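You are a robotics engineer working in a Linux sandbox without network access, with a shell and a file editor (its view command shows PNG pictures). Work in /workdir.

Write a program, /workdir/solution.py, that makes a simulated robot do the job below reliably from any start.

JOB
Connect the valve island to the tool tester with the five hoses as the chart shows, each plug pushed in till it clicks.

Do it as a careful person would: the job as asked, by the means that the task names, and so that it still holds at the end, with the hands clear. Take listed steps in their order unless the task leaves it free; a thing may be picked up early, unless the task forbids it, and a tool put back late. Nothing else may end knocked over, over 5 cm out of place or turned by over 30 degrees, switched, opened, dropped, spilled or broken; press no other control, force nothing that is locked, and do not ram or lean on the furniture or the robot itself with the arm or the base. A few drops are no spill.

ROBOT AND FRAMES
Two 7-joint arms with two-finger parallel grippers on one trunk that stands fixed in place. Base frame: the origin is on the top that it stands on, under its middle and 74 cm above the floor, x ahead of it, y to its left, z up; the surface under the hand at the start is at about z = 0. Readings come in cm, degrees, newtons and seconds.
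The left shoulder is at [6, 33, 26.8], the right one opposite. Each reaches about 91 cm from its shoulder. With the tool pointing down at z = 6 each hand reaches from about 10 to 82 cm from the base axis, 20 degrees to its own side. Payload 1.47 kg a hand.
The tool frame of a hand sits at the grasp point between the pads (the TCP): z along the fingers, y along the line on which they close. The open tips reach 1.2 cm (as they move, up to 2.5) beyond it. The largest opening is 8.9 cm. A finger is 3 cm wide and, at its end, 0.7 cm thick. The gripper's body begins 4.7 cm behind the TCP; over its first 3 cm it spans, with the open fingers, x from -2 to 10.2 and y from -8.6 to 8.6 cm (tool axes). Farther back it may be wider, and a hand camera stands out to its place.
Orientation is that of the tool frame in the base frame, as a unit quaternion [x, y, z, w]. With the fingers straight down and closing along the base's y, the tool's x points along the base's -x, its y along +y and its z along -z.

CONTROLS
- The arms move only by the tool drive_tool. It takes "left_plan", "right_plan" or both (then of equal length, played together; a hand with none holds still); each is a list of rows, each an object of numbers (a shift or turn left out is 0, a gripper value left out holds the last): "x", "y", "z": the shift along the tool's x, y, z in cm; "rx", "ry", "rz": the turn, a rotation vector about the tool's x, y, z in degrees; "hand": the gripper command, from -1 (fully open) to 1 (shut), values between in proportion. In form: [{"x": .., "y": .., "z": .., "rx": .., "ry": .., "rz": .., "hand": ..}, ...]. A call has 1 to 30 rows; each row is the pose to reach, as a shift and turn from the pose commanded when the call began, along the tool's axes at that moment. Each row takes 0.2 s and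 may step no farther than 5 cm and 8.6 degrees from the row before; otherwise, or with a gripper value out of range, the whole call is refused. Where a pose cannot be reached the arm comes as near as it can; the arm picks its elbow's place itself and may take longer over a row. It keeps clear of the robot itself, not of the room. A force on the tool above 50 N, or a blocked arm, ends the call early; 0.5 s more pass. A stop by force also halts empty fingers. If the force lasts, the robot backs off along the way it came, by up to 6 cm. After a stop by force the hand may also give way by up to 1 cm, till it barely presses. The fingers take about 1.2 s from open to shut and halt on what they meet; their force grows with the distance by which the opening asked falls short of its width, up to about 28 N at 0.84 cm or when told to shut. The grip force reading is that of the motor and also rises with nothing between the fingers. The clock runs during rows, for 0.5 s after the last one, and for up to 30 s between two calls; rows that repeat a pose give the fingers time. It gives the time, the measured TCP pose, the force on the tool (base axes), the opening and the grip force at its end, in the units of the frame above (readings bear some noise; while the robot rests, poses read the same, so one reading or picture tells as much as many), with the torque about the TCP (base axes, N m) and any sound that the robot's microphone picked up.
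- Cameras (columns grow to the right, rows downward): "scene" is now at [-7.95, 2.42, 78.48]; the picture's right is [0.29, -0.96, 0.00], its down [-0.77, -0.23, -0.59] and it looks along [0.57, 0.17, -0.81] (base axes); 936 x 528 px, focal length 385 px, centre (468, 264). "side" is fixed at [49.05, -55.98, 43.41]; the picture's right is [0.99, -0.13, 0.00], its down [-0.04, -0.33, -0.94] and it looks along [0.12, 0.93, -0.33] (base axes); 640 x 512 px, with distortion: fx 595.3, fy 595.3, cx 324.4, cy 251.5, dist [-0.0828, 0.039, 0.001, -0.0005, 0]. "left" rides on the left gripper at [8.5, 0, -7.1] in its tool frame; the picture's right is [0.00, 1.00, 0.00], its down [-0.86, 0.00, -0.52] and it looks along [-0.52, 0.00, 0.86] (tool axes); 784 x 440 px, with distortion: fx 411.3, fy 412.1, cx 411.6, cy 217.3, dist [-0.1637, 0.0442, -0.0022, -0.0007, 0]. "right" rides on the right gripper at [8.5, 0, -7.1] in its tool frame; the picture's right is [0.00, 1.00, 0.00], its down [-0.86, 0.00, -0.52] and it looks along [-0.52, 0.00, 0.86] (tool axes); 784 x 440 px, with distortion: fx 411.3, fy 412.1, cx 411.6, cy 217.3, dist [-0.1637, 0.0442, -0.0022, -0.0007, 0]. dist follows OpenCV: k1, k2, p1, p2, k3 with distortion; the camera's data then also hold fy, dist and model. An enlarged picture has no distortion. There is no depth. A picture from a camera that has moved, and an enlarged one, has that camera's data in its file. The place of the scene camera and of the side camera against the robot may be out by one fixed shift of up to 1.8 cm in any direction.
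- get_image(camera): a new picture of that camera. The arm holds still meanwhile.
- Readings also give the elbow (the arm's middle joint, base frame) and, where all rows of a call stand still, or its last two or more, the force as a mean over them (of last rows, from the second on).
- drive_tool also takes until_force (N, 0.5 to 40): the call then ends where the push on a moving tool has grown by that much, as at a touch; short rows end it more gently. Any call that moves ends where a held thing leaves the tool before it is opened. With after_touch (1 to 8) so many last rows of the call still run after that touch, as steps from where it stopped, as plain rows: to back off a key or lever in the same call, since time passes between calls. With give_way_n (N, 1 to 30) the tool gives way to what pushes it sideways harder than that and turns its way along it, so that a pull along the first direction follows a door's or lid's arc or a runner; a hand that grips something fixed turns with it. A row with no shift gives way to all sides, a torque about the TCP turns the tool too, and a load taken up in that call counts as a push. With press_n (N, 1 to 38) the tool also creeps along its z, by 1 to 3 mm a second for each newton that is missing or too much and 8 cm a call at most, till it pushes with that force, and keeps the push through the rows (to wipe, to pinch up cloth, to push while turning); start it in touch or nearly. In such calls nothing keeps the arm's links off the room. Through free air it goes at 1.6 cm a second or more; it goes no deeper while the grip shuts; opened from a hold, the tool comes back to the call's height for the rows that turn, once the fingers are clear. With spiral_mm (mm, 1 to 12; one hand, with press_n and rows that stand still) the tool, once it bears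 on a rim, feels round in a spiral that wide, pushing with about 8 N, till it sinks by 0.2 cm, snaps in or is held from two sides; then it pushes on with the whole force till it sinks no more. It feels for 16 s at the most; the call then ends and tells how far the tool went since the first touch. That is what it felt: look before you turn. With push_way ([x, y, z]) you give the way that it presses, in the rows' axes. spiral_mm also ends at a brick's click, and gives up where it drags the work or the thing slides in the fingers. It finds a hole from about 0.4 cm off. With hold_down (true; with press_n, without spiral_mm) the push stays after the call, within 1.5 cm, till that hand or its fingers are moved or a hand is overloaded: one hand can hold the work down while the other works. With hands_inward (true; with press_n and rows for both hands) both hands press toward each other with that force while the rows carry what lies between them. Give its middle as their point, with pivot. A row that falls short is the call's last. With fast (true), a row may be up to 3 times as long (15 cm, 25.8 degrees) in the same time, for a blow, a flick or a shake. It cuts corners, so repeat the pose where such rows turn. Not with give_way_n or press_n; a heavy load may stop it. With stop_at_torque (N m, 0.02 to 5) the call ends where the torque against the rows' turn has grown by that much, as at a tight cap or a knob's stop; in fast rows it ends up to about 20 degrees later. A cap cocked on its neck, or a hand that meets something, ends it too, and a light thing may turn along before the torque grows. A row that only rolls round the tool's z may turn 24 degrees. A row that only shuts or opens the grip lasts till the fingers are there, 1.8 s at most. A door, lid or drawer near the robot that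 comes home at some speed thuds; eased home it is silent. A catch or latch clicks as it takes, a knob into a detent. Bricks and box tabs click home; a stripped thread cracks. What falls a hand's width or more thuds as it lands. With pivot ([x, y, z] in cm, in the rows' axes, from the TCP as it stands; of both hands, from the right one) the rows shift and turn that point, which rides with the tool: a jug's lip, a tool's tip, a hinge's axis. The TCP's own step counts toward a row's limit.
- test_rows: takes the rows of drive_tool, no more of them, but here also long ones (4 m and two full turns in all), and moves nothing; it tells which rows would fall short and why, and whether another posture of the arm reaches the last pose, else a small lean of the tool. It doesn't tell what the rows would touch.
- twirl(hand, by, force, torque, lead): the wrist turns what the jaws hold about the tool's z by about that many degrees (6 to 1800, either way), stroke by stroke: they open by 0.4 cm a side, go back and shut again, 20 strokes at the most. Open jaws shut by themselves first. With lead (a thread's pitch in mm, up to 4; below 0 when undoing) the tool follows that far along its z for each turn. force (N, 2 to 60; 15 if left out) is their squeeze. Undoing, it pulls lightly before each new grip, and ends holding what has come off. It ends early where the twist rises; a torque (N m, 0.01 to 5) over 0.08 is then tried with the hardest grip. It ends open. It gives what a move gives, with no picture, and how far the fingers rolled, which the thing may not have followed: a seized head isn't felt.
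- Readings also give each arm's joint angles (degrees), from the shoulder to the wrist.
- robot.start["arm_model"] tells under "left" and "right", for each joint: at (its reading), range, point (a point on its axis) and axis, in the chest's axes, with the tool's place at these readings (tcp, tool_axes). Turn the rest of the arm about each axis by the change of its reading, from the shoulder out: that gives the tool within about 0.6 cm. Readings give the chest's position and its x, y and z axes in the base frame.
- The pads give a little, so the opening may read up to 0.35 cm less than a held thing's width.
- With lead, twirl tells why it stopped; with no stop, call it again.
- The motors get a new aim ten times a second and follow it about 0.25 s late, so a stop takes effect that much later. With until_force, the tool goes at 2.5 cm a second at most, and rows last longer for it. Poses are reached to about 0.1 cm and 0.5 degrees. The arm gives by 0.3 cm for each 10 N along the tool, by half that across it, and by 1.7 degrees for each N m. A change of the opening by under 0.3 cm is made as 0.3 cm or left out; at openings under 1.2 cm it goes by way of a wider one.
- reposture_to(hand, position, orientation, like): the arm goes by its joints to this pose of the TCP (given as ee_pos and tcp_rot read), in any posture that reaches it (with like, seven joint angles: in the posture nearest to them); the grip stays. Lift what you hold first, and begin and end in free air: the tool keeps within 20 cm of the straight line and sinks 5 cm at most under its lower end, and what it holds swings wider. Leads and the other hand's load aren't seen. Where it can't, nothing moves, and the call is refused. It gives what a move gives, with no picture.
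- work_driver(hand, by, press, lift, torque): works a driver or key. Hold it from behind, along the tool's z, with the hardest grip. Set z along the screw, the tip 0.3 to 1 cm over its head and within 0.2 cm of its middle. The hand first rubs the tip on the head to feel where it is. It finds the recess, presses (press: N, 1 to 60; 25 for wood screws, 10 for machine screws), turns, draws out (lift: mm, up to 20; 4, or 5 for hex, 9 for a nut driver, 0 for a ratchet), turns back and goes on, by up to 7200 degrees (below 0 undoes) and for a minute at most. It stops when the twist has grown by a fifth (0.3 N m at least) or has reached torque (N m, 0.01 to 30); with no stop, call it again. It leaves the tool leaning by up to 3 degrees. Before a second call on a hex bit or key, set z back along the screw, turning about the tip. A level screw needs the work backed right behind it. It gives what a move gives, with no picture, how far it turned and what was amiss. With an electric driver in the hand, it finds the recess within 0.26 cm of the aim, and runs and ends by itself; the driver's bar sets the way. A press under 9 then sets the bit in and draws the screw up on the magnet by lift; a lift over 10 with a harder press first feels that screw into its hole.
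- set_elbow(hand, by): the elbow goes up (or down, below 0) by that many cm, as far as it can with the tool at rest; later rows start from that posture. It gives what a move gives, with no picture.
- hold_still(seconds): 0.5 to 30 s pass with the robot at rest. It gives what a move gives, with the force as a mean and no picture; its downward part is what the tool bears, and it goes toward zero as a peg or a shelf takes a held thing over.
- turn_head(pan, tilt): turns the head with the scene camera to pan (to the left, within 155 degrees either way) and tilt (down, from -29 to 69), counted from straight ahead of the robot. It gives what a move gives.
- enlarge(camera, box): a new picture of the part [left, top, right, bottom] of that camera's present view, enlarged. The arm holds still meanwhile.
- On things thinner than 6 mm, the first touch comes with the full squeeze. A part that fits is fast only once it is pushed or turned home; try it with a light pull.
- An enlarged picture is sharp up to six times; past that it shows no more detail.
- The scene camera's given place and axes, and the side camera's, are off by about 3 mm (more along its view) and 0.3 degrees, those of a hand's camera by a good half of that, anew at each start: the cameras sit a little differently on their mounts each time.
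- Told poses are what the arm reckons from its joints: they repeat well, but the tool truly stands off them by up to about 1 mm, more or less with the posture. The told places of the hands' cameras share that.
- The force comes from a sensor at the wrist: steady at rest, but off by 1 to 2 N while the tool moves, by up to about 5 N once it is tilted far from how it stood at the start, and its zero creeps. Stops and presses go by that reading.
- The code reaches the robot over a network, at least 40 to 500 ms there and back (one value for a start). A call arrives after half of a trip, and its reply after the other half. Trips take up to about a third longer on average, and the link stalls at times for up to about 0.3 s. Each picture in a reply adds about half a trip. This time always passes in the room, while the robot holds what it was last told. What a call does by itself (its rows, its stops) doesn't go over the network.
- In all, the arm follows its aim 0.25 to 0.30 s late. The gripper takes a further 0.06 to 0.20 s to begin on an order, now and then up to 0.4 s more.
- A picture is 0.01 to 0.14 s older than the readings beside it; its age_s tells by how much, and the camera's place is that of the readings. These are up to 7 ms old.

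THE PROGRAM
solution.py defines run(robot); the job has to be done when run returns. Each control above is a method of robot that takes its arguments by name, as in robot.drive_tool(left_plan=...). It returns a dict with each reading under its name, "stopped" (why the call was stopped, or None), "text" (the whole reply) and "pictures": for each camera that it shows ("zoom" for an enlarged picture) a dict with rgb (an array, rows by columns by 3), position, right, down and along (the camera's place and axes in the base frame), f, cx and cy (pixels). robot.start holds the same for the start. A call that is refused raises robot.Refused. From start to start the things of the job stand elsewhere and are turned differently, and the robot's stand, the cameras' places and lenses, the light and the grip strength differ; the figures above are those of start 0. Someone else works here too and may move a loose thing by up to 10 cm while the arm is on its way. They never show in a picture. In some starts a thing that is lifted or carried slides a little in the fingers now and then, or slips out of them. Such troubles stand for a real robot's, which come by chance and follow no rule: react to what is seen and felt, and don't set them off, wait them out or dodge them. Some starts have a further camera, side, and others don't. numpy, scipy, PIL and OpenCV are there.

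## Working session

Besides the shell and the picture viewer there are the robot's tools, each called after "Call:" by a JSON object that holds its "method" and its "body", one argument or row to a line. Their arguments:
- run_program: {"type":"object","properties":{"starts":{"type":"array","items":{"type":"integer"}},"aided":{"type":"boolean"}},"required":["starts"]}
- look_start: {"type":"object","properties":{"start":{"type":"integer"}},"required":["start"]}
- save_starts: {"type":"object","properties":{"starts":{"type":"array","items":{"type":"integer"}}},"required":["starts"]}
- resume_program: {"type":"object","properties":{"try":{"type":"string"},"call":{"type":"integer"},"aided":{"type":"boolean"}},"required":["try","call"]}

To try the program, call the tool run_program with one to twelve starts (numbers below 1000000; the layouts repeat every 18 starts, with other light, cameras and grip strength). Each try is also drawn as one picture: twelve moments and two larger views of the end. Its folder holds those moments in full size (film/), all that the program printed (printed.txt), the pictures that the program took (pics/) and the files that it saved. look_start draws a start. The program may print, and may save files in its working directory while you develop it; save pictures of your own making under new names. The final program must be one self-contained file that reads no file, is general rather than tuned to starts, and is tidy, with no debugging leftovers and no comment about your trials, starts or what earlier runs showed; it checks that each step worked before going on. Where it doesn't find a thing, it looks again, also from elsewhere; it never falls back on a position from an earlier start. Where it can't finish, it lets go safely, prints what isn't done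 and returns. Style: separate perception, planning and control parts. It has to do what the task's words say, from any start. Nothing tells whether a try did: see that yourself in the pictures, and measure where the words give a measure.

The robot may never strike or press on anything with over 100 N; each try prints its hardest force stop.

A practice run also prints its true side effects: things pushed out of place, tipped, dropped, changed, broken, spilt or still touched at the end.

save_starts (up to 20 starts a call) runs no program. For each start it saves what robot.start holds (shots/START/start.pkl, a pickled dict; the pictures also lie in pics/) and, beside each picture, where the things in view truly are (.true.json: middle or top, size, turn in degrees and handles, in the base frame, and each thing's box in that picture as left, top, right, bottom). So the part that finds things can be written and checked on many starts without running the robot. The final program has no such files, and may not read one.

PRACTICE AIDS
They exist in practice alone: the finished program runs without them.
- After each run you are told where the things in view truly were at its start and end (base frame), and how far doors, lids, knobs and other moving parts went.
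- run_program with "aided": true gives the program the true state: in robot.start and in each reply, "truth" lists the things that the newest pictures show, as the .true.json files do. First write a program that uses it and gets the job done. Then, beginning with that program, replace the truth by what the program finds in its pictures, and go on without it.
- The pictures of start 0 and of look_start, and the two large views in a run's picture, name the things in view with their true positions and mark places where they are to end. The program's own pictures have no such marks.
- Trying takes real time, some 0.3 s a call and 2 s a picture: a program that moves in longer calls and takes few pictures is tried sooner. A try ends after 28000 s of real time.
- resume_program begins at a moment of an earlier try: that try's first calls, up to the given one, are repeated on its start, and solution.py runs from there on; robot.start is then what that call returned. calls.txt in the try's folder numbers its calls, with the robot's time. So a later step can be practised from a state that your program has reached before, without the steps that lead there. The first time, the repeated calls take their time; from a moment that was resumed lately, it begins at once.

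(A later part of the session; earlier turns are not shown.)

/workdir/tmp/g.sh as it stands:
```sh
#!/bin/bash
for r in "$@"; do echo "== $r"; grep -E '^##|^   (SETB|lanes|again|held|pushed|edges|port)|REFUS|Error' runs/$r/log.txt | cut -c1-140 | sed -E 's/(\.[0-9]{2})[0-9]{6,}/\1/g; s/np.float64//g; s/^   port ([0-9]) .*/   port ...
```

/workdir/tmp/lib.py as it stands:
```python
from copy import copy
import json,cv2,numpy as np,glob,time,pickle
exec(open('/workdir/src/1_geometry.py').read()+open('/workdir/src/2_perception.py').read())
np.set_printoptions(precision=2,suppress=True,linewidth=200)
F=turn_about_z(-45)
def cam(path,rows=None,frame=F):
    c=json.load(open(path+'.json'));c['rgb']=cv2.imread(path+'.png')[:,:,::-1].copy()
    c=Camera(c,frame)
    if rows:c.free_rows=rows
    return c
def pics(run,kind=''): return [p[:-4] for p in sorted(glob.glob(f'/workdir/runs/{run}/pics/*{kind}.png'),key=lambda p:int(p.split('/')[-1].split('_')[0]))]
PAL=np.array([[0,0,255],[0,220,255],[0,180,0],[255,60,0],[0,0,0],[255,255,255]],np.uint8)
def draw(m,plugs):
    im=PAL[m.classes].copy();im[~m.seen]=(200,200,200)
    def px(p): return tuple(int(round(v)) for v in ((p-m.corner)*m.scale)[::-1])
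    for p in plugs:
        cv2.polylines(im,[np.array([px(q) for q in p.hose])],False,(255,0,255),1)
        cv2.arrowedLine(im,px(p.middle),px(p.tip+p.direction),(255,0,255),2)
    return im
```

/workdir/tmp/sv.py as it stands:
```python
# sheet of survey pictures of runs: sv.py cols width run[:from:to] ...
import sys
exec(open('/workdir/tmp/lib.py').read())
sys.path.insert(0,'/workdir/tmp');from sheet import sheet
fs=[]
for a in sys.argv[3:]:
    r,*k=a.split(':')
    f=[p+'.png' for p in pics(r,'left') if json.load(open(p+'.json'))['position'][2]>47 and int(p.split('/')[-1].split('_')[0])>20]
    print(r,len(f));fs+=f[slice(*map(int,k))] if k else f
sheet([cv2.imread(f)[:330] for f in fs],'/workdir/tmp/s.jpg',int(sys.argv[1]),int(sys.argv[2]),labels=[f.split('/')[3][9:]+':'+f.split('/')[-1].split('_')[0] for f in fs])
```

Call:
{"method": "run_program", "body": {
  "starts": [604911,331989,447511,769916,304041,834963,576175,922664,407347,118492,653229,392387]
}}

```text
start 604911: the program ran to its end; ended at 776 s after 547 calls; force stops 0; side effects: none; picture: runs/050_start604911/film.png
truly, at the start (base frame, cm): blue hose middle [59.3, 29.1, 0.4]; blue hose plug middle [43.2, 12.8, 0.7], turned 135.0 degrees; blue hose plug middle [75.4, 45.2, 0.7], turned 135.0 degrees; green hose middle [52.8, 38.2, 0.5]; green hose plug middle [38.0, 21.0, 0.8], turned 166.0 degrees; green hose plug middle [69.6, 53.5, 0.7], turned 131.0 degrees; red hose middle [59.4, 16.5, 0.4]; red hose plug middle [43.0, 0.5, 0.7], turned 133.0 degrees; red hose plug middle [75.7, 32.5, 0.7], turned 135.0 degrees; yellow hose middle [41.9, 29.0, 0.5]; yellow hose plug middle [24.8, 13.8, 0.7], turned -51.0 degrees; yellow hose plug middle [57.3, 45.8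, 0.8], turned -15.0 degrees; black hose middle [62.3, 23.5, 0.4]; black hose plug middle [47.2, 6.3, 0.7], turned 140.0 degrees; black hose plug middle [77.6, 40.4, 0.7], turned 139.0 degrees; air line chart middle [35.1, 58.2, 16.8], turned 41.0 degrees
truly, at the end (base frame, cm): blue hose middle [53.3, 27.6, 3.2]; blue hose plug middle [36.2, 25.1, 4.2], turned -133.0 degrees; blue hose plug middle [55.0, 43.9, 4.2], turned 22.0 degrees; green hose middle [52.9, 25.8, 2.6]; green hose plug middle [38.7, 27.6, 4.1], turned 62.0 degrees; green hose plug middle [52.4, 41.3, 4.2], turned 48.0 degrees; red hose middle [58.3, 32.8, 2.4]; red hose plug middle [41.3, 30.2, 4.2], turned -119.0 degrees; red hose plug middle [60.1, 49.0, 4.2], turned -133.0 degrees; yellow hose middle [60.8, 35.4, 2.3]; yellow hose plug middle [43.8, 32.7, 4.2], turned -127.0 degrees; yellow hose plug middle [62.6, 51.5, 4.2], turned -134.0 degrees; black hose middle [59.4, 31.9, 2.4]; black hose plug middle [46.4, 35.2, 4.1], turned 57.0 degrees; black hose plug middle [57.6, 46.4, 4.1], turned 60.0 degrees; air line chart middle [35.1, 58.2, 16.8], turned 41.0 degrees
All five hoses are connected as the chart shows.

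start 331989: the program ran to its end; ended at 819 s after 601 calls; force stops 0; side effects: none; picture: runs/050_start331989/film.png
truly, at the start (base frame, cm): blue hose middle [58.4, 29.3, 0.4]; blue hose plug middle [42.3, 13.0, 0.7], turned 136.0 degrees; blue hose plug middle [74.6, 45.4, 0.7], turned 135.0 degrees; green hose middle [50.2, 34.3, 0.4]; green hose plug middle [32.7, 19.9, 0.7], turned -60.0 degrees; green hose plug middle [63.6, 52.4, 0.7], turned -28.0 degrees; red hose middle [55.3, 19.3, 0.5]; red hose plug middle [36.8, 5.9, 0.7], turned 129.0 degrees; red hose plug middle [74.4, 31.7, 0.7], turned 122.0 degrees; yellow hose middle [47.8, 28.2, 0.4]; yellow hose plug middle [29.9, 14.0, 0.7], turned -51.0 degrees; yellow hose plug middle [65.8, 42.4, 0.7], turned -55.0 degrees; black hose middle [56.5, 18.0, 0.4]; black hose plug middle [42.6, -0.2, 0.7], turned -42.0 degrees; black hose plug middle [69.6, 36.8, 0.7], turned 145.0 degrees; air line chart middle [37.3, 54.9, 16.8], turned 45.0 degrees
truly, at the end (base frame, cm): blue hose middle [53.2, 27.6, 2.7]; blue hose plug middle [36.2, 25.1, 4.2], turned -133.0 degrees; blue hose plug middle [55.0, 43.9, 4.2], turned 42.0 degrees; green hose middle [54.4, 27.2, 3.3]; green hose plug middle [38.7, 27.6, 4.2], turned -123.0 degrees; green hose plug middle [52.4, 41.3, 4.2], turned 24.0 degrees; red hose middle [58.3, 32.8, 2.9]; red hose plug middle [41.3, 30.2, 4.2], turned -124.0 degrees; red hose plug middle [60.1, 49.0, 4.2], turned -134.0 degrees; yellow hose middle [60.2, 34.4, 3.4]; yellow hose plug middle [43.8, 32.7, 4.2], turned 108.0 degrees; yellow hose plug middle [62.6, 51.5, 4.1], turned 49.0 degrees; black hose middle [59.3, 31.9, 2.2]; black hose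 plug middle [46.4, 35.2, 4.1], turned 62.0 degrees; black hose plug middle [57.6, 46.4, 4.1], turned 59.0 degrees; air line chart middle [37.3, 54.9, 16.8], turned 45.0 degrees
All five hoses are connected as the chart shows.

start 447511: the program ran to its end; ended at 715 s after 544 calls; force stops 0; side effects: none; picture: runs/050_start447511/film.png
truly, at the start (base frame, cm): blue hose middle [47.5, 30.2, 0.5]; blue hose plug middle [38.8, 9.3, 0.7], turned -15.0 degrees; blue hose plug middle [60.3, 49.0, 0.7], turned -41.0 degrees; green hose middle [46.3, 26.6, 0.4]; green hose plug middle [30.0, 10.9, 0.7], turned 137.0 degrees; green hose plug middle [64.0, 40.9, 0.7], turned 130.0 degrees; red hose middle [63.6, 23.8, 0.4]; red hose plug middle [47.4, 7.8, 0.7], turned 134.0 degrees; red hose plug middle [80.0, 39.8, 0.7], turned 134.0 degrees; yellow hose middle [54.3, 26.7, 0.5]; yellow hose plug middle [34.9, 14.9, 1.2], turned 116.0 degrees; yellow hose plug middle [69.8, 42.9, 0.7], turned 146.0 degrees; black hose middle [61.2, 26.4, 0.4]; black hose plug middle [45.2, 10.2, 0.7], turned -46.0 degrees; black hose plug middle [77.5, 42.5, 0.7], turned 135.0 degrees; air line chart middle [33.6, 55.1, 16.8], turned 56.0 degrees
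truly, at the end (base frame, cm): blue hose middle [52.5, 26.9, 3.0]; blue hose plug middle [36.2, 25.0, 4.1], turned 49.0 degrees; blue hose plug middle [55.0, 43.9, 4.2], turned -138.0 degrees; green hose middle [53.1, 25.8, 3.1]; green hose plug middle [38.7, 27.6, 4.1], turned 58.0 degrees; green hose plug middle [52.4, 41.3, 4.1], turned 63.0 degrees; red hose middle [58.2, 32.9, 2.2]; red hose plug middle [41.3, 30.2, 4.2], turned -114.0 degrees; red hose plug middle [60.1, 48.9, 4.2], turned -133.0 degrees; yellow hose middle [60.8, 35.2, 3.0]; yellow hose plug middle [43.8, 32.7, 4.1], turned 35.0 degrees; yellow hose plug middle [62.6, 51.5, 4.2], turned -133.0 degrees; black hose middle [59.4, 31.9, 2.3]; black hose plug middle [46.4, 35.2, 4.1], turned 60.0 degrees; black hose plug middle [57.6, 46.4, 4.1], turned 55.0 degrees; air line chart middle [33.6, 55.1, 16.8], turned 56.0 degrees
All five hoses are connected as the chart shows.

start 769916: the program ran to its end; ended at 627 s after 506 calls; force stops 0; side effects: none; picture: runs/050_start769916/film.png
truly, at the start (base frame, cm): blue hose middle [40.0, 24.6, 0.4]; blue hose plug middle [24.0, 8.3, 0.7], turned 135.0 degrees; blue hose plug middle [56.1, 40.8, 0.7], turned 135.0 degrees; green hose middle [42.2, 20.0, 0.4]; green hose plug middle [26.8, 3.1, 0.7], turned -43.0 degrees; green hose plug middle [57.7, 36.7, 0.7], turned 137.0 degrees; red hose middle [63.8, 17.6, 0.4]; red hose plug middle [47.7, 1.5, 0.7], turned 135.0 degrees; red hose plug middle [80.1, 33.7, 0.7], turned 135.0 degrees; yellow hose middle [51.6, 16.2, 0.6]; yellow hose plug middle [35.2, 0.4, 0.7], turned 132.0 degrees; yellow hose plug middle [66.1, 33.5, 0.7], turned 134.0 degrees;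 black hose middle [57.5, 20.5, 0.5]; black hose plug middle [43.2, 2.7, 0.7], turned -40.0 degrees; black hose plug middle [73.6, 36.7, 0.7], turned -49.0 degrees; air line chart middle [31.6, 49.0, 16.8], turned 45.0 degrees
truly, at the end (base frame, cm): blue hose middle [49.8, 24.2, 3.1]; blue hose plug middle [32.7, 21.5, 4.1], turned -119.0 degrees; blue hose plug middle [51.4, 40.3, 4.2], turned -129.0 degrees; green hose middle [49.4, 22.1, 3.2]; green hose plug middle [35.2, 24.0, 4.1], turned 54.0 degrees; green hose plug middle [48.9, 37.8, 4.1], turned 58.0 degrees; red hose middle [53.9, 28.4, 2.4]; red hose plug middle [37.8, 26.6, 4.1], turned 64.0 degrees; red hose plug middle [56.5, 45.4, 4.1], turned 61.0 degrees; yellow hose middle [56.5, 30.8, 3.2]; yellow hose plug middle [40.3, 29.2, 4.1], turned 62.0 degrees; yellow hose plug middle [59.1, 47.9, 4.1], turned 53.0 degrees; black hose middle [55.7, 28.2, 2.4]; black hose plug middle [42.8, 31.7, 4.1], turned 55.0 degrees; black hose plug middle [54.0, 42.9, 4.1], turned 68.0 degrees; air line chart middle [31.6, 49.0, 16.8], turned 45.0 degrees
All five hoses are connected as the chart shows.

start 304041: the program ran to its end; ended at 708 s after 590 calls; force stops 0; side effects: none; picture: runs/050_start304041/film.png
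truly, at the start (base frame, cm): blue hose middle [59.3, 29.1, 0.4]; blue hose plug middle [43.2, 12.8, 0.7], turned 135.0 degrees; blue hose plug middle [75.4, 45.2, 0.7], turned 135.0 degrees; green hose middle [52.8, 38.2, 0.5]; green hose plug middle [38.0, 21.0, 0.8], turned 166.0 degrees; green hose plug middle [69.6, 53.5, 0.7], turned 131.0 degrees; red hose middle [59.4, 16.5, 0.4]; red hose plug middle [43.0, 0.5, 0.7], turned 133.0 degrees; red hose plug middle [75.7, 32.5, 0.7], turned 135.0 degrees; yellow hose middle [41.9, 29.0, 0.5]; yellow hose plug middle [24.8, 13.8, 0.7], turned -51.0 degrees; yellow hose plug middle [57.3, 45.8, 0.8], turned -15.0 degrees; black hose middle [62.3, 23.5, 0.4]; black hose plug middle [47.2, 6.3, 0.7], turned 140.0 degrees; black hose plug middle [77.6, 40.4, 0.7], turned 139.0 degrees; air line chart middle [35.1, 58.2, 16.8], turned 41.0 degrees
truly, at the end (base frame, cm): blue hose middle [53.3, 27.6, 3.5]; blue hose plug middle [36.2, 25.1, 4.2], turned -139.0 degrees; blue hose plug middle [55.0, 43.9, 4.2], turned 7.0 degrees; green hose middle [54.2, 27.1, 2.3]; green hose plug middle [38.7, 27.6, 4.2], turned -134.0 degrees; green hose plug middle [52.4, 41.3, 4.2], turned 42.0 degrees; red hose middle [58.3, 32.8, 2.5]; red hose plug middle [41.3, 30.2, 4.2], turned -130.0 degrees; red hose plug middle [60.1, 49.0, 4.2], turned -131.0 degrees; yellow hose middle [60.3, 34.4, 3.3]; yellow hose plug middle [43.9, 32.7, 4.1], turned -149.0 degrees; yellow hose plug middle [62.6, 51.5, 4.2], turned 47.0 degrees; black hose middle [60.9, 33.4, 2.5]; black hose plug middle [46.4, 35.2, 4.2], turned -133.0 degrees; black hose plug middle [57.5, 46.4, 4.2], turned -106.0 degrees; air line chart middle [35.1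, 58.2, 16.8], turned 41.0 degrees
All five hoses are connected as the chart shows.

start 834963: the program ran to its end; ended at 741 s after 552 calls; force stops 0; side effects: none; picture: runs/050_start834963/film.png
truly, at the start (base frame, cm): blue hose middle [58.4, 29.3, 0.4]; blue hose plug middle [42.3, 13.0, 0.7], turned 136.0 degrees; blue hose plug middle [74.6, 45.4, 0.7], turned 135.0 degrees; green hose middle [50.2, 34.3, 0.4]; green hose plug middle [32.7, 19.9, 0.7], turned -60.0 degrees; green hose plug middle [63.6, 52.4, 0.7], turned -28.0 degrees; red hose middle [55.3, 19.3, 0.5]; red hose plug middle [36.8, 5.9, 0.7], turned 129.0 degrees; red hose plug middle [74.4, 31.7, 0.7], turned 122.0 degrees; yellow hose middle [47.8, 28.2, 0.4]; yellow hose plug middle [29.9, 14.0, 0.7], turned -51.0 degrees; yellow hose plug middle [65.8, 42.4, 0.7], turned -55.0 degrees; black hose middle [56.5, 18.0, 0.4]; black hose plug middle [42.6, -0.2, 0.7], turned -42.0 degrees; black hose plug middle [69.6, 36.8, 0.7], turned 145.0 degrees; air line chart middle [37.3, 54.9, 16.8], turned 45.0 degrees
truly, at the end (base frame, cm): blue hose middle [53.3, 27.7, 2.8]; blue hose plug middle [36.2, 25.1, 4.2], turned -130.0 degrees; blue hose plug middle [55.0, 43.9, 4.2], turned -66.0 degrees; green hose middle [53.1, 25.8, 3.2]; green hose plug middle [38.7, 27.6, 4.1], turned 51.0 degrees; green hose plug middle [52.4, 41.3, 4.1], turned 86.0 degrees; red hose middle [57.4, 32.0, 2.5]; red hose plug middle [41.3, 30.1, 4.2], turned 50.0 degrees; red hose plug middle [60.1, 48.9, 4.1], turned 89.0 degrees; yellow hose middle [60.2, 34.4, 3.3]; yellow hose plug middle [43.8, 32.7, 4.1], turned -159.0 degrees; yellow hose plug middle [62.6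, 51.5, 4.1], turned 49.0 degrees; black hose middle [59.3, 31.8, 2.5]; black hose plug middle [46.4, 35.2, 4.2], turned 51.0 degrees; black hose plug middle [57.6, 46.4, 4.1], turned 76.0 degrees; air line chart middle [37.3, 54.9, 16.8], turned 45.0 degrees
All five hoses are connected as the chart shows.

start 576175: the program ran to its end; ended at 970 s after 716 calls; force stops 0; side effects: none; picture: runs/050_start576175/film.png
truly, at the start (base frame, cm): blue hose middle [47.5, 30.2, 0.5]; blue hose plug middle [38.8, 9.3, 0.7], turned -15.0 degrees; blue hose plug middle [60.3, 49.0, 0.7], turned -41.0 degrees; green hose middle [46.3, 26.6, 0.4]; green hose plug middle [30.0, 10.9, 0.7], turned 137.0 degrees; green hose plug middle [64.0, 40.9, 0.7], turned 130.0 degrees; red hose middle [63.6, 23.8, 0.4]; red hose plug middle [47.4, 7.8, 0.7], turned 134.0 degrees; red hose plug middle [80.0, 39.8, 0.7], turned 134.0 degrees; yellow hose middle [54.3, 26.7, 0.5]; yellow hose plug middle [34.9, 14.9, 1.2], turned 116.0 degrees; yellow hose plug middle [69.8, 42.9, 0.7], turned 146.0 degrees; black hose middle [61.2, 26.4, 0.4]; black hose plug middle [45.2, 10.2, 0.7], turned -46.0 degrees; black hose plug middle [77.5, 42.5, 0.7], turned 135.0 degrees; air line chart middle [33.6, 55.1, 16.8], turned 56.0 degrees
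truly, at the end (base frame, cm): blue hose middle [52.6, 26.7, 3.6]; blue hose plug middle [36.2, 25.0, 4.1], turned 56.0 degrees; blue hose plug middle [55.0, 43.8, 4.1], turned 59.0 degrees; green hose middle [52.8, 25.9, 2.2]; green hose plug middle [38.7, 27.6, 4.1], turned 59.0 degrees; green hose plug middle [52.4, 41.3, 4.2], turned 51.0 degrees; red hose middle [58.2, 32.8, 2.4]; red hose plug middle [41.3, 30.2, 4.2], turned -125.0 degrees; red hose plug middle [60.1, 49.0, 4.2], turned -133.0 degrees; yellow hose middle [60.2, 34.3, 3.3]; yellow hose plug middle [43.9, 32.7, 4.1], turned -143.0 degrees; yellow hose plug middle [62.6, 51.5, 4.2], turned 48.0 degrees; black hose middle [59.4, 31.9, 2.5]; black hose plug middle [46.4, 35.2, 4.1], turned 56.0 degrees; black hose plug middle [57.5, 46.4, 4.1], turned 59.0 degrees; air line chart middle [33.6, 55.1, 16.8], turned 56.0 degrees
All five hoses are connected as the chart shows.

start 922664: the program ran to its end; ended at 659 s after 537 calls; force stops 0; side effects: none; picture: runs/050_start922664/film.png
truly, at the start (base frame, cm): blue hose middle [40.0, 24.6, 0.4]; blue hose plug middle [24.0, 8.3, 0.7], turned 135.0 degrees; blue hose plug middle [56.1, 40.8, 0.7], turned 135.0 degrees; green hose middle [42.2, 20.0, 0.4]; green hose plug middle [26.8, 3.1, 0.7], turned -43.0 degrees; green hose plug middle [57.7, 36.7, 0.7], turned 137.0 degrees; red hose middle [63.8, 17.6, 0.4]; red hose plug middle [47.7, 1.5, 0.7], turned 135.0 degrees; red hose plug middle [80.1, 33.7, 0.7], turned 135.0 degrees; yellow hose middle [51.6, 16.2, 0.6]; yellow hose plug middle [35.2, 0.4, 0.7], turned 132.0 degrees; yellow hose plug middle [66.1, 33.5, 0.7], turned 134.0 degrees; black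 hose middle [57.5, 20.5, 0.5]; black hose plug middle [43.2, 2.7, 0.7], turned -40.0 degrees; black hose plug middle [73.6, 36.7, 0.7], turned -49.0 degrees; air line chart middle [31.6, 49.0, 16.8], turned 45.0 degrees
truly, at the end (base frame, cm): blue hose middle [49.1, 23.2, 3.6]; blue hose plug middle [32.7, 21.5, 4.1], turned 56.0 degrees; blue hose plug middle [51.5, 40.3, 4.1], turned 62.0 degrees; green hose middle [49.4, 22.2, 2.9]; green hose plug middle [35.2, 24.0, 4.1], turned 53.0 degrees; green hose plug middle [48.9, 37.8, 4.1], turned 60.0 degrees; red hose middle [54.0, 28.3, 2.9]; red hose plug middle [37.8, 26.6, 4.1], turned 58.0 degrees; red hose plug middle [56.5, 45.4, 4.1], turned 64.0 degrees; yellow hose middle [56.4, 30.8, 3.1]; yellow hose plug middle [40.3, 29.1, 4.1], turned 59.0 degrees; yellow hose plug middle [59.1, 47.9, 4.1], turned 54.0 degrees; black hose middle [55.7, 28.2, 2.2]; black hose plug middle [42.8, 31.7, 4.1], turned -151.0 degrees; black hose plug middle [54.0, 42.8, 4.1], turned 48.0 degrees; air line chart middle [31.6, 49.0, 16.8], turned 45.0 degrees
All five hoses are connected as the chart shows.

start 407347: the program ran to its end; ended at 738 s after 511 calls; force stops 0; side effects: none; picture: runs/050_start407347/film.png
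truly, at the start (base frame, cm): blue hose middle [57.1, 26.9, 0.4]; blue hose plug middle [41.2, 10.4, 0.7], turned -47.0 degrees; blue hose plug middle [72.9, 43.4, 0.7], turned 135.0 degrees; green hose middle [52.8, 33.1, 0.4]; green hose plug middle [36.8, 17.1, 0.7], turned 140.0 degrees; green hose plug middle [69.6, 48.4, 0.7], turned -43.0 degrees; red hose middle [64.8, 22.2, 0.4]; red hose plug middle [49.2, 5.5, 0.7], turned 137.0 degrees; red hose plug middle [80.5, 38.8, 0.7], turned 137.0 degrees; yellow hose middle [56.1, 36.0, 0.7]; yellow hose plug middle [45.2, 15.9, 0.8], turned -35.0 degrees; yellow hose plug middle [68.4, 55.3, 0.7], turned -35.0 degrees; black hose middle [59.9, 24.6, 0.4]; black hose plug middle [44.4, 7.9, 0.7], turned -43.0 degrees; black hose plug middle [75.6, 41.3, 0.7], turned 137.0 degrees; air line chart middle [30.2, 54.0, 16.8], turned 65.0 degrees
truly, at the end (base frame, cm): blue hose middle [56.8, 31.2, 2.5]; blue hose plug middle [39.7, 28.6, 4.2], turned -126.0 degrees; blue hose plug middle [58.5, 47.4, 4.2], turned -129.0 degrees; green hose middle [57.9, 30.8, 3.0]; green hose plug middle [42.3, 31.1, 4.2], turned -135.0 degrees; green hose plug middle [56.0, 44.9, 4.2], turned 24.0 degrees; red hose middle [61.7, 36.4, 2.1]; red hose plug middle [44.8, 33.7, 4.2], turned 36.0 degrees; red hose plug middle [63.6, 52.5, 4.2], turned -134.0 degrees; yellow hose middle [64.4, 38.8, 3.0]; yellow hose plug middle [47.4, 36.2, 4.2], turned 34.0 degrees; yellow hose plug middle [66.1, 55.0, 4.2], turned -134.0 degrees; black hose middle [64.4, 37.1, 2.1]; black hose plug middle [49.9, 38.8, 4.2], turned -79.0 degrees; black hose plug middle [61.1, 50.0, 4.2], turned -133.0 degrees; air line chart middle [30.2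, 54.0, 16.8], turned 65.0 degrees
All five hoses are connected as the chart shows.

start 118492: the program ran to its end; ended at 767 s after 487 calls; force stops 0; side effects: none; picture: runs/050_start118492/film.png
truly, at the start (base frame, cm): blue hose middle [51.9, 31.9, 0.4]; blue hose plug middle [38.0, 13.8, 0.7], turned -39.0 degrees; blue hose plug middle [63.5, 51.4, 0.7], turned -27.0 degrees; green hose middle [53.3, 38.5, 0.7]; green hose plug middle [34.4, 25.5, 0.7], turned 125.0 degrees; green hose plug middle [71.9, 51.9, 0.8], turned 120.0 degrees; red hose middle [61.6, 17.8, 0.4]; red hose plug middle [44.8, 2.3, 0.7], turned 132.0 degrees; red hose plug middle [78.6, 33.1, 0.7], turned 132.0 degrees; yellow hose middle [63.2, 35.4, 0.4]; yellow hose plug middle [46.3, 20.0, 0.7], turned -48.0 degrees; yellow hose plug middle [80.2, 50.7, 0.7], turned -48.0 degrees; black hose middle [58.3, 23.1, 0.4]; black hose plug middle [43.0, 6.1, 0.7], turned -42.0 degrees; black hose plug middle [73.6, 40.0, 0.7], turned 138.0 degrees; air line chart middle [27.0, 57.0, 16.8], turned 30.0 degrees
truly, at the end (base frame, cm): blue hose middle [56.0, 30.3, 3.0]; blue hose plug middle [39.7, 28.6, 4.1], turned 58.0 degrees; blue hose plug middle [58.5, 47.4, 4.1], turned 53.0 degrees; green hose middle [56.6, 29.3, 3.2]; green hose plug middle [42.3, 31.1, 4.1], turned 53.0 degrees; green hose plug middle [56.0, 44.8, 4.1], turned 70.0 degrees; red hose middle [61.7, 36.4, 2.1]; red hose plug middle [44.8, 33.7, 4.2], turned 11.0 degrees; red hose plug middle [63.6, 52.5, 4.2], turned -132.0 degrees; yellow hose middle [64.4, 38.8, 2.9]; yellow hose plug middle [47.3, 36.2, 4.2], turned 39.0 degrees; yellow hose plug middle [66.1,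 55.0, 4.2], turned -133.0 degrees; black hose middle [64.4, 37.1, 2.1]; black hose plug middle [49.9, 38.8, 4.2], turned 34.0 degrees; black hose plug middle [61.1, 50.0, 4.2], turned -133.0 degrees; air line chart middle [27.0, 57.0, 16.8], turned 30.0 degrees
All five hoses are connected as the chart shows.

start 653229: the program ran to its end; ended at 668 s after 539 calls; force stops 0; side effects: none; picture: runs/050_start653229/film.png
truly, at the start (base frame, cm): blue hose middle [55.1, 19.1, 0.4]; blue hose plug middle [41.5, 0.8, 0.7], turned -40.0 degrees; blue hose plug middle [65.5, 39.0, 0.7], turned -19.0 degrees; green hose middle [51.0, 36.8, 0.4]; green hose plug middle [37.0, 19.1, 0.7], turned 148.0 degrees; green hose plug middle [66.9, 53.0, 0.7], turned 136.0 degrees; red hose middle [57.7, 11.5, 0.4]; red hose plug middle [41.5, -4.7, 0.7], turned 135.0 degrees; red hose plug middle [73.9, 27.5, 0.7], turned 135.0 degrees; yellow hose middle [44.7, 25.6, 0.5]; yellow hose plug middle [33.2, 5.8, 0.7], turned -33.0 degrees; yellow hose plug middle [56.8, 45.0, 0.8], turned -14.0 degrees; black hose middle [59.6, 27.5, 0.5]; black hose plug middle [41.8, 13.2, 0.7], turned 133.0 degrees; black hose plug middle [78.2, 40.6, 0.7], turned 125.0 degrees; air line chart middle [30.8, 53.6, 16.8], turned 58.0 degrees
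truly, at the end (base frame, cm): blue hose middle [52.4, 26.9, 2.6]; blue hose plug middle [36.2, 25.1, 4.1], turned 61.0 degrees; blue hose plug middle [55.0, 43.9, 4.2], turned 50.0 degrees; green hose middle [53.1, 25.8, 3.0]; green hose plug middle [38.7, 27.6, 4.1], turned 53.0 degrees; green hose plug middle [52.4, 41.3, 4.1], turned 63.0 degrees; red hose middle [58.2, 32.8, 2.2]; red hose plug middle [41.3, 30.1, 4.2], turned -101.0 degrees; red hose plug middle [60.1, 48.9, 4.2], turned -131.0 degrees; yellow hose middle [60.1, 34.3, 3.2]; yellow hose plug middle [43.9, 32.6, 4.1], turned -152.0 degrees; yellow hose plug middle [62.6, 51.5, 4.2], turned 47.0 degrees; black hose middle [59.3, 31.8, 2.3]; black hose plug middle [46.4, 35.2, 4.1], turned 57.0 degrees; black hose plug middle [57.5, 46.4, 4.1], turned 62.0 degrees; air line chart middle [30.8, 53.6, 16.8], turned 58.0 degrees
All five hoses are connected as the chart shows.

start 392387: the program ran to its end; ended at 734 s after 537 calls; force stops 0; side effects: none; picture: runs/050_start392387/film.png
truly, at the start (base frame, cm): blue hose middle [48.3, 28.4, 0.6]; blue hose plug middle [37.9, 8.0, 0.7], turned 151.0 degrees; blue hose plug middle [59.3, 48.5, 0.7], turned 147.0 degrees; green hose middle [52.4, 35.4, 0.4]; green hose plug middle [37.4, 18.4, 0.7], turned 142.0 degrees; green hose plug middle [68.5, 51.5, 0.7], turned 136.0 degrees; red hose middle [62.2, 20.6, 0.4]; red hose plug middle [47.1, 3.4, 0.7], turned 138.0 degrees; red hose plug middle [77.4, 37.6, 0.7], turned 138.0 degrees; yellow hose middle [54.9, 32.7, 0.5]; yellow hose plug middle [38.5, 16.8, 0.8], turned 155.0 degrees; yellow hose plug middle [70.8, 49.1, 0.7], turned 138.0 degrees;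 black hose middle [60.0, 26.1, 0.4]; black hose plug middle [44.6, 9.2, 0.7], turned -43.0 degrees; black hose plug middle [75.5, 42.8, 0.7], turned 137.0 degrees; air line chart middle [31.2, 54.9, 16.8], turned 63.0 degrees
truly, at the end (base frame, cm): blue hose middle [53.3, 27.6, 2.8]; blue hose plug middle [36.2, 25.1, 4.2], turned -131.0 degrees; blue hose plug middle [55.0, 43.8, 4.1], turned -112.0 degrees; green hose middle [53.2, 25.8, 3.2]; green hose plug middle [38.7, 27.6, 4.1], turned 54.0 degrees; green hose plug middle [52.5, 41.3, 4.1], turned 63.0 degrees; red hose middle [58.2, 32.8, 2.3]; red hose plug middle [41.3, 30.2, 4.2], turned -121.0 degrees; red hose plug middle [60.1, 48.9, 4.2], turned -132.0 degrees; yellow hose middle [60.2, 34.4, 3.2]; yellow hose plug middle [43.8, 32.7, 4.1], turned -157.0 degrees; yellow hose plug middle [62.6, 51.5, 4.1], turned 50.0 degrees; black hose middle [59.3, 31.8, 2.3]; black hose plug middle [46.4, 35.2, 4.1], turned 71.0 degrees; black hose plug middle [57.5, 46.4, 4.2], turned 53.0 degrees; air line chart middle [31.2, 54.9, 16.8], turned 63.0 degrees
All five hoses are connected as the chart shows.
```

```bash
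cd /workdir; cp -r src src_050; cat tmp/h.sh; tmp/h.sh $(cd runs; ls -d 050*) | sed -E 's/pu False -?0.0 \[[^]]*\]/x/g; s/pu True [0-9.]+ \[[^]]*\]/ok/g; s/ h-?[0-9]+//g' | cut -c1-1500
```

```text
#!/bin/bash
# brief: everything but the plain connects
for r in "$@"; do tmp/g.sh $r | grep -v "^port.* pu True [0-9.]* \[[^]]*\] *$\|mount\|edges\|gaps\|lanes\|^ *$" | sed -E 's/ ht [-0-9.None]+//g; s/ ag \[[^]]*\] dh [-0-9.]+//; s/([0-9]\.[0-9])[0-9]/\1/g; s/^ *## //; s/REFUSED.*/REF/; s/^ *[0-9]+ REF/REF/; s/ +$//' | awk '/^shift/{s=$0;next}{print $0 (s?" "s:""); s=""}' | cut -c1-130 | uniq -c | sed -E 's/^ +1 //; s/^ +//' | tr '\n' ';' | sed 's/take //g; s/SETBACK/!!/g; s/  */ /g'; echo; done
== 050_start118492;yellow [19.1 54.9] r10.6;black [25.8 42.6] r10.6;red [30.4 41.2] r10.7;blue [16.5 44.5] r10.7;green [16.5 47.3] r17.1;green [11.4 17.6] r10.7 HOIST;REF;
== 050_start304041;blue [21.0 50.0] r13.0;black [26.8 51.3] r16.2;red [29.9 41.0] r13.1;green [11.8 41.8] r2.7 roll-16;green [17.7 53.7] r-0.3 shift [4. -0.] 0.0;yellow [14.8 22.5] r2.7;yellow [13.0 32.7] r12.2;yellow [11.0 26.5] r14.7;yellow [10.8 26.5] r17.1;yellow [16.2 30.7] r13.1 HOIST;black [22.8 42.1] r-0.3 shift [4. -0.] 0.0;yellow [20.3 42.4] r-0.3 shift [0. 4.] 0.0;
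== 050_start331989;red [22.4 34.2] r6.7 HOIST;red [22.8 21.2] r25.9;yellow [12.2 38.2] r9.8 HOIST;!! the fingers came down on something;yellow [12.2 38.2] r9.8 HOIST;!! the fingers came down on something;yellow [12.1 36.7] r8.2 HOIST;yellow [17.3 21.3] r27.5;blue [20.1 49.6] r13.1;black [29.2 40.2] r13.0;green [8.8 37.3] r2.7 roll-16;black [25.3 42.3] r-0.3 shift [4. -0.] 0.0;blue [23.5 42.0] r-0.3 shift [4. -0.] 0.0;blue [23.1 45.6] r13.8 shift [4.5 1.5] 3.0;green [10.6 33.4] r12.2;
== 050_start392387;red [30.0 45.4] r12.2;black [24.4 47.6] r12.2;yellow [15.7 61.5] r25.1;blue [17.9 42.4] r13.1;green [14.7 43.2] r12.3;black [22.7 20.9] r27.5;blue [14.2 33.5] r8.2 shift [5. 2.] 0.0;port6 ## blue [18.1 40.1] r3.5 pu False 0.3 [-0.6 0.0 -0.0];reseat 6 0.7 ok;green [11.1 26.3] r14.7;
== 050_start407347;red [30.6 46.6] r10.7;yellow [18.3 50.8] r10.7 HOIST;green [13.6 60.1] r25.0;blue [21.9 44.3] r10.7;black [25.2 46.5] r12.3;black [23.0 18.3] r35.5;red [24.7 53.5] r9.1 shift [5.0 1.9] 8.3;green [8.2 40.7] r9.1 shift [5. -4.] 0.0;
== 050_start447511;red [27.7 49.4] r13.0;black [24.2 49.7] r13.0;yellow [17.6 46.4] r14.7 HOIST;blue [15.6 43.1] r13.0;green [13.6 49.5] r24.3;yellow [21.5 40.5] r-0.3 shift [-3. -0.] 0.0;port7 ## black [23.2 36.8] r3.5 pu False 0.2 [-0.6 -0.0 -0.1] pu False 0.8 [-1.2 -0.0 0.1];reseat 7 0.5 ok;green [12.6 14.6] r14.7;
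== 050_start576175;red [27.8 49.2] r13.1;black [24.3 49.4] r13.1;yellow [17.7 46.2] r14.7 HOIST;green [12.7 38.0] r12.3;blue [14.3 43.2] r14.6;green [14.5 42.4] r13.9 shift [5.3 -3.] 0.0;green [17.7 26.0] r27.5;green [11.0 26.6] r25.1;green [10.9 26.6] r22.7;black [24.1 42.2] r-0.3 shift [3. 2.] 0.0;blue [24.2 12.9] r13.1;8 !! no loose plug can be taken;port6 ## blue [5.7 35.2] r3.5 pu False 0.2 [-0.6 -0.0 -0.1] pu False 0.2 [-0.6 -0.0 0.1] x p;reseat 6 0.7 ok;
== 050_start604911;blue [21.4 49.9] r13.0;black [27.1 51.2] r16.2;red [30.2 40.9] r13.1;green [12.1 41.8] r2.7 roll-16;yellow [11.6 26.0] r31.5;green [14.0 19.3] r33.0;yellow [15.5 46.4] r-0.3 shift [0. 2.] 0.0;green [17.0 18.2] r13.1 HOIST;10 REF;black [24.4 42.3] r-0.3 shift [4. -0.] 0.0;
== 050_start653229;yellow [16.2 38.6] r13.9 HOIST;black [20.6 48.6] r12.2 HOIST;blue [27.6 39.5] r12.2;red [32.4 35.8] r12.2;green [9.9 84.9] r2.7 roll16 shift [9.8 -3.] 0.0;green [13.6 53.4] r18.6;red [22.3 46.9] r9.8 shift [5.2 3.6] 1.3;port3 ## yellow [24.5 46.9] r3.5 pu False 0.8 [-1.3 0.0 -0.0];reseat 3 0.3 ok;green [12.2 18.8] r14.7;
== 050_start769916;green [14.8 38.7] r20.3;yellow [24.6 37.3] r14.7 HOIST;black [21.1 20.1] r14.7 HOIST;red [31.5 49.9] r17.8;red [28.5 39.6] r-0.3 shift [0. 7.] 0.0;blue [10.8 33.3] r13.1;blue [18.8 17.3] r25.9;
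== 050_start834963;red [22.4 35.1] r7.5 HOIST;red [25.9 20.6] r25.8;yellow [11.9 36.7] r8.3 HOIST;yellow [17.2 21.0] r28.2;blue [20.4 48.9] r12.2;black [27.8 41.9] r15.5;green [9.1 37.5] r2.7 roll-16;black [24.8 18.7] r28.3;green [10.3 33.4] r12.2;
== 050_start922664;green [14.9 38.7] r20.2;blue [11.1 32.5] r12.2;yellow [24.7 37.3] r14.6 HOIST;red [31.5 50.0] r17.8;black [22.8 15.5] r10.7;yellow [25.6 7.8] r14.7 HOIST;yellow [19.3 39.1] r-0.3 shift [0. 3.] 0.0;blue [10.6 31.4] r19.4;
```

```bash
cd /workdir; grep -n "plugs \|## \|SETBACK\|lanes" runs/050_start576175/log.txt | cut -c1-170 | awk '/blue \[24.2/{f=1} f' | head -60; python3 tmp/sv.py 3 520 050_start576175:9:27
```

```text
690:## take blue [24.24 12.91] r13.1 h97  
710:   plugs yellow [([26.21, 45.89], -94, 105, 1.6)]
711:   plugs blue []
714:   plugs yellow [([26.34, 45.94], -94, 88, 4.0)]
715:   plugs blue [([21.91, -5.89], -81, 79, 0.0)]
717:## take yellow [26.27 46.74] r3.5 h86  
720:   plugs yellow [([26.22, 45.89], -94, 16, 0.0)]
755:   plugs blue []
756:   lanes {'blue': 15.9}
759:   plugs blue [([21.88, -5.9], -81, 78, 0.0)]
760:   SETBACK no loose plug can be taken
764:   plugs blue []
765:   lanes {'blue': 15.9}
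768:   plugs blue [([21.91, -5.89], -81, 82, 0.0)]
769:   SETBACK no loose plug can be taken
773:   plugs blue [([21.86, -5.98], -81, 97, 0.0)]
774:   lanes {'blue': 15.9}
775:   SETBACK no loose plug can be taken
779:   plugs blue []
780:   lanes {'blue': 15.9}
783:   plugs blue [([21.86, -5.93], -81, 80, 0.0)]
784:   SETBACK no loose plug can be taken
788:   plugs blue [([21.86, -5.93], -81, 79, 0.0)]
789:   lanes {'blue': 15.9}
790:   SETBACK no loose plug can be taken
794:   plugs blue []
795:   lanes {'blue': 15.9}
798:   plugs blue [([21.88, -5.88], -81, 80, 0.0)]
799:   SETBACK no loose plug can be taken
803:   plugs blue []
804:   lanes {'blue': 15.9}
807:   plugs blue [([21.88, -5.91], -82, 80, 0.0)]
808:   SETBACK no loose plug can be taken
812:   plugs blue [([21.86, -5.98], -81, 97, 0.0)]
813:   lanes {'blue': 15.9}
814:   SETBACK no loose plug can be taken
818:   plugs blue [([5.3, 35.98], 119, 58, 0.0)]
819:   lanes {'blue': 15.9}
821:## take blue [ 5.72 35.23] r3.5 h-61  
824:   plugs blue [([5.15, 36.27], 120, 17, 0.0)]
936:## gaps [0.75]
937:## reseat 6 0.7499999999999998
960:   plugs blue [([27.38, 36.67], -97, 105, 0.0)]
961:   lanes {'blue': 15.9}
963:## take blue [27.49 37.51] r3.5 h83  
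966:   plugs blue [([27.44, 36.82], -97, 16, 0.0)]
999:## gaps [0.0, 0.0, -0.05, 0.05, 0.0]
1003:## gaps [-0.05, 0.05, 0.0, 0.0, 0.05]
050_start576175 26
```

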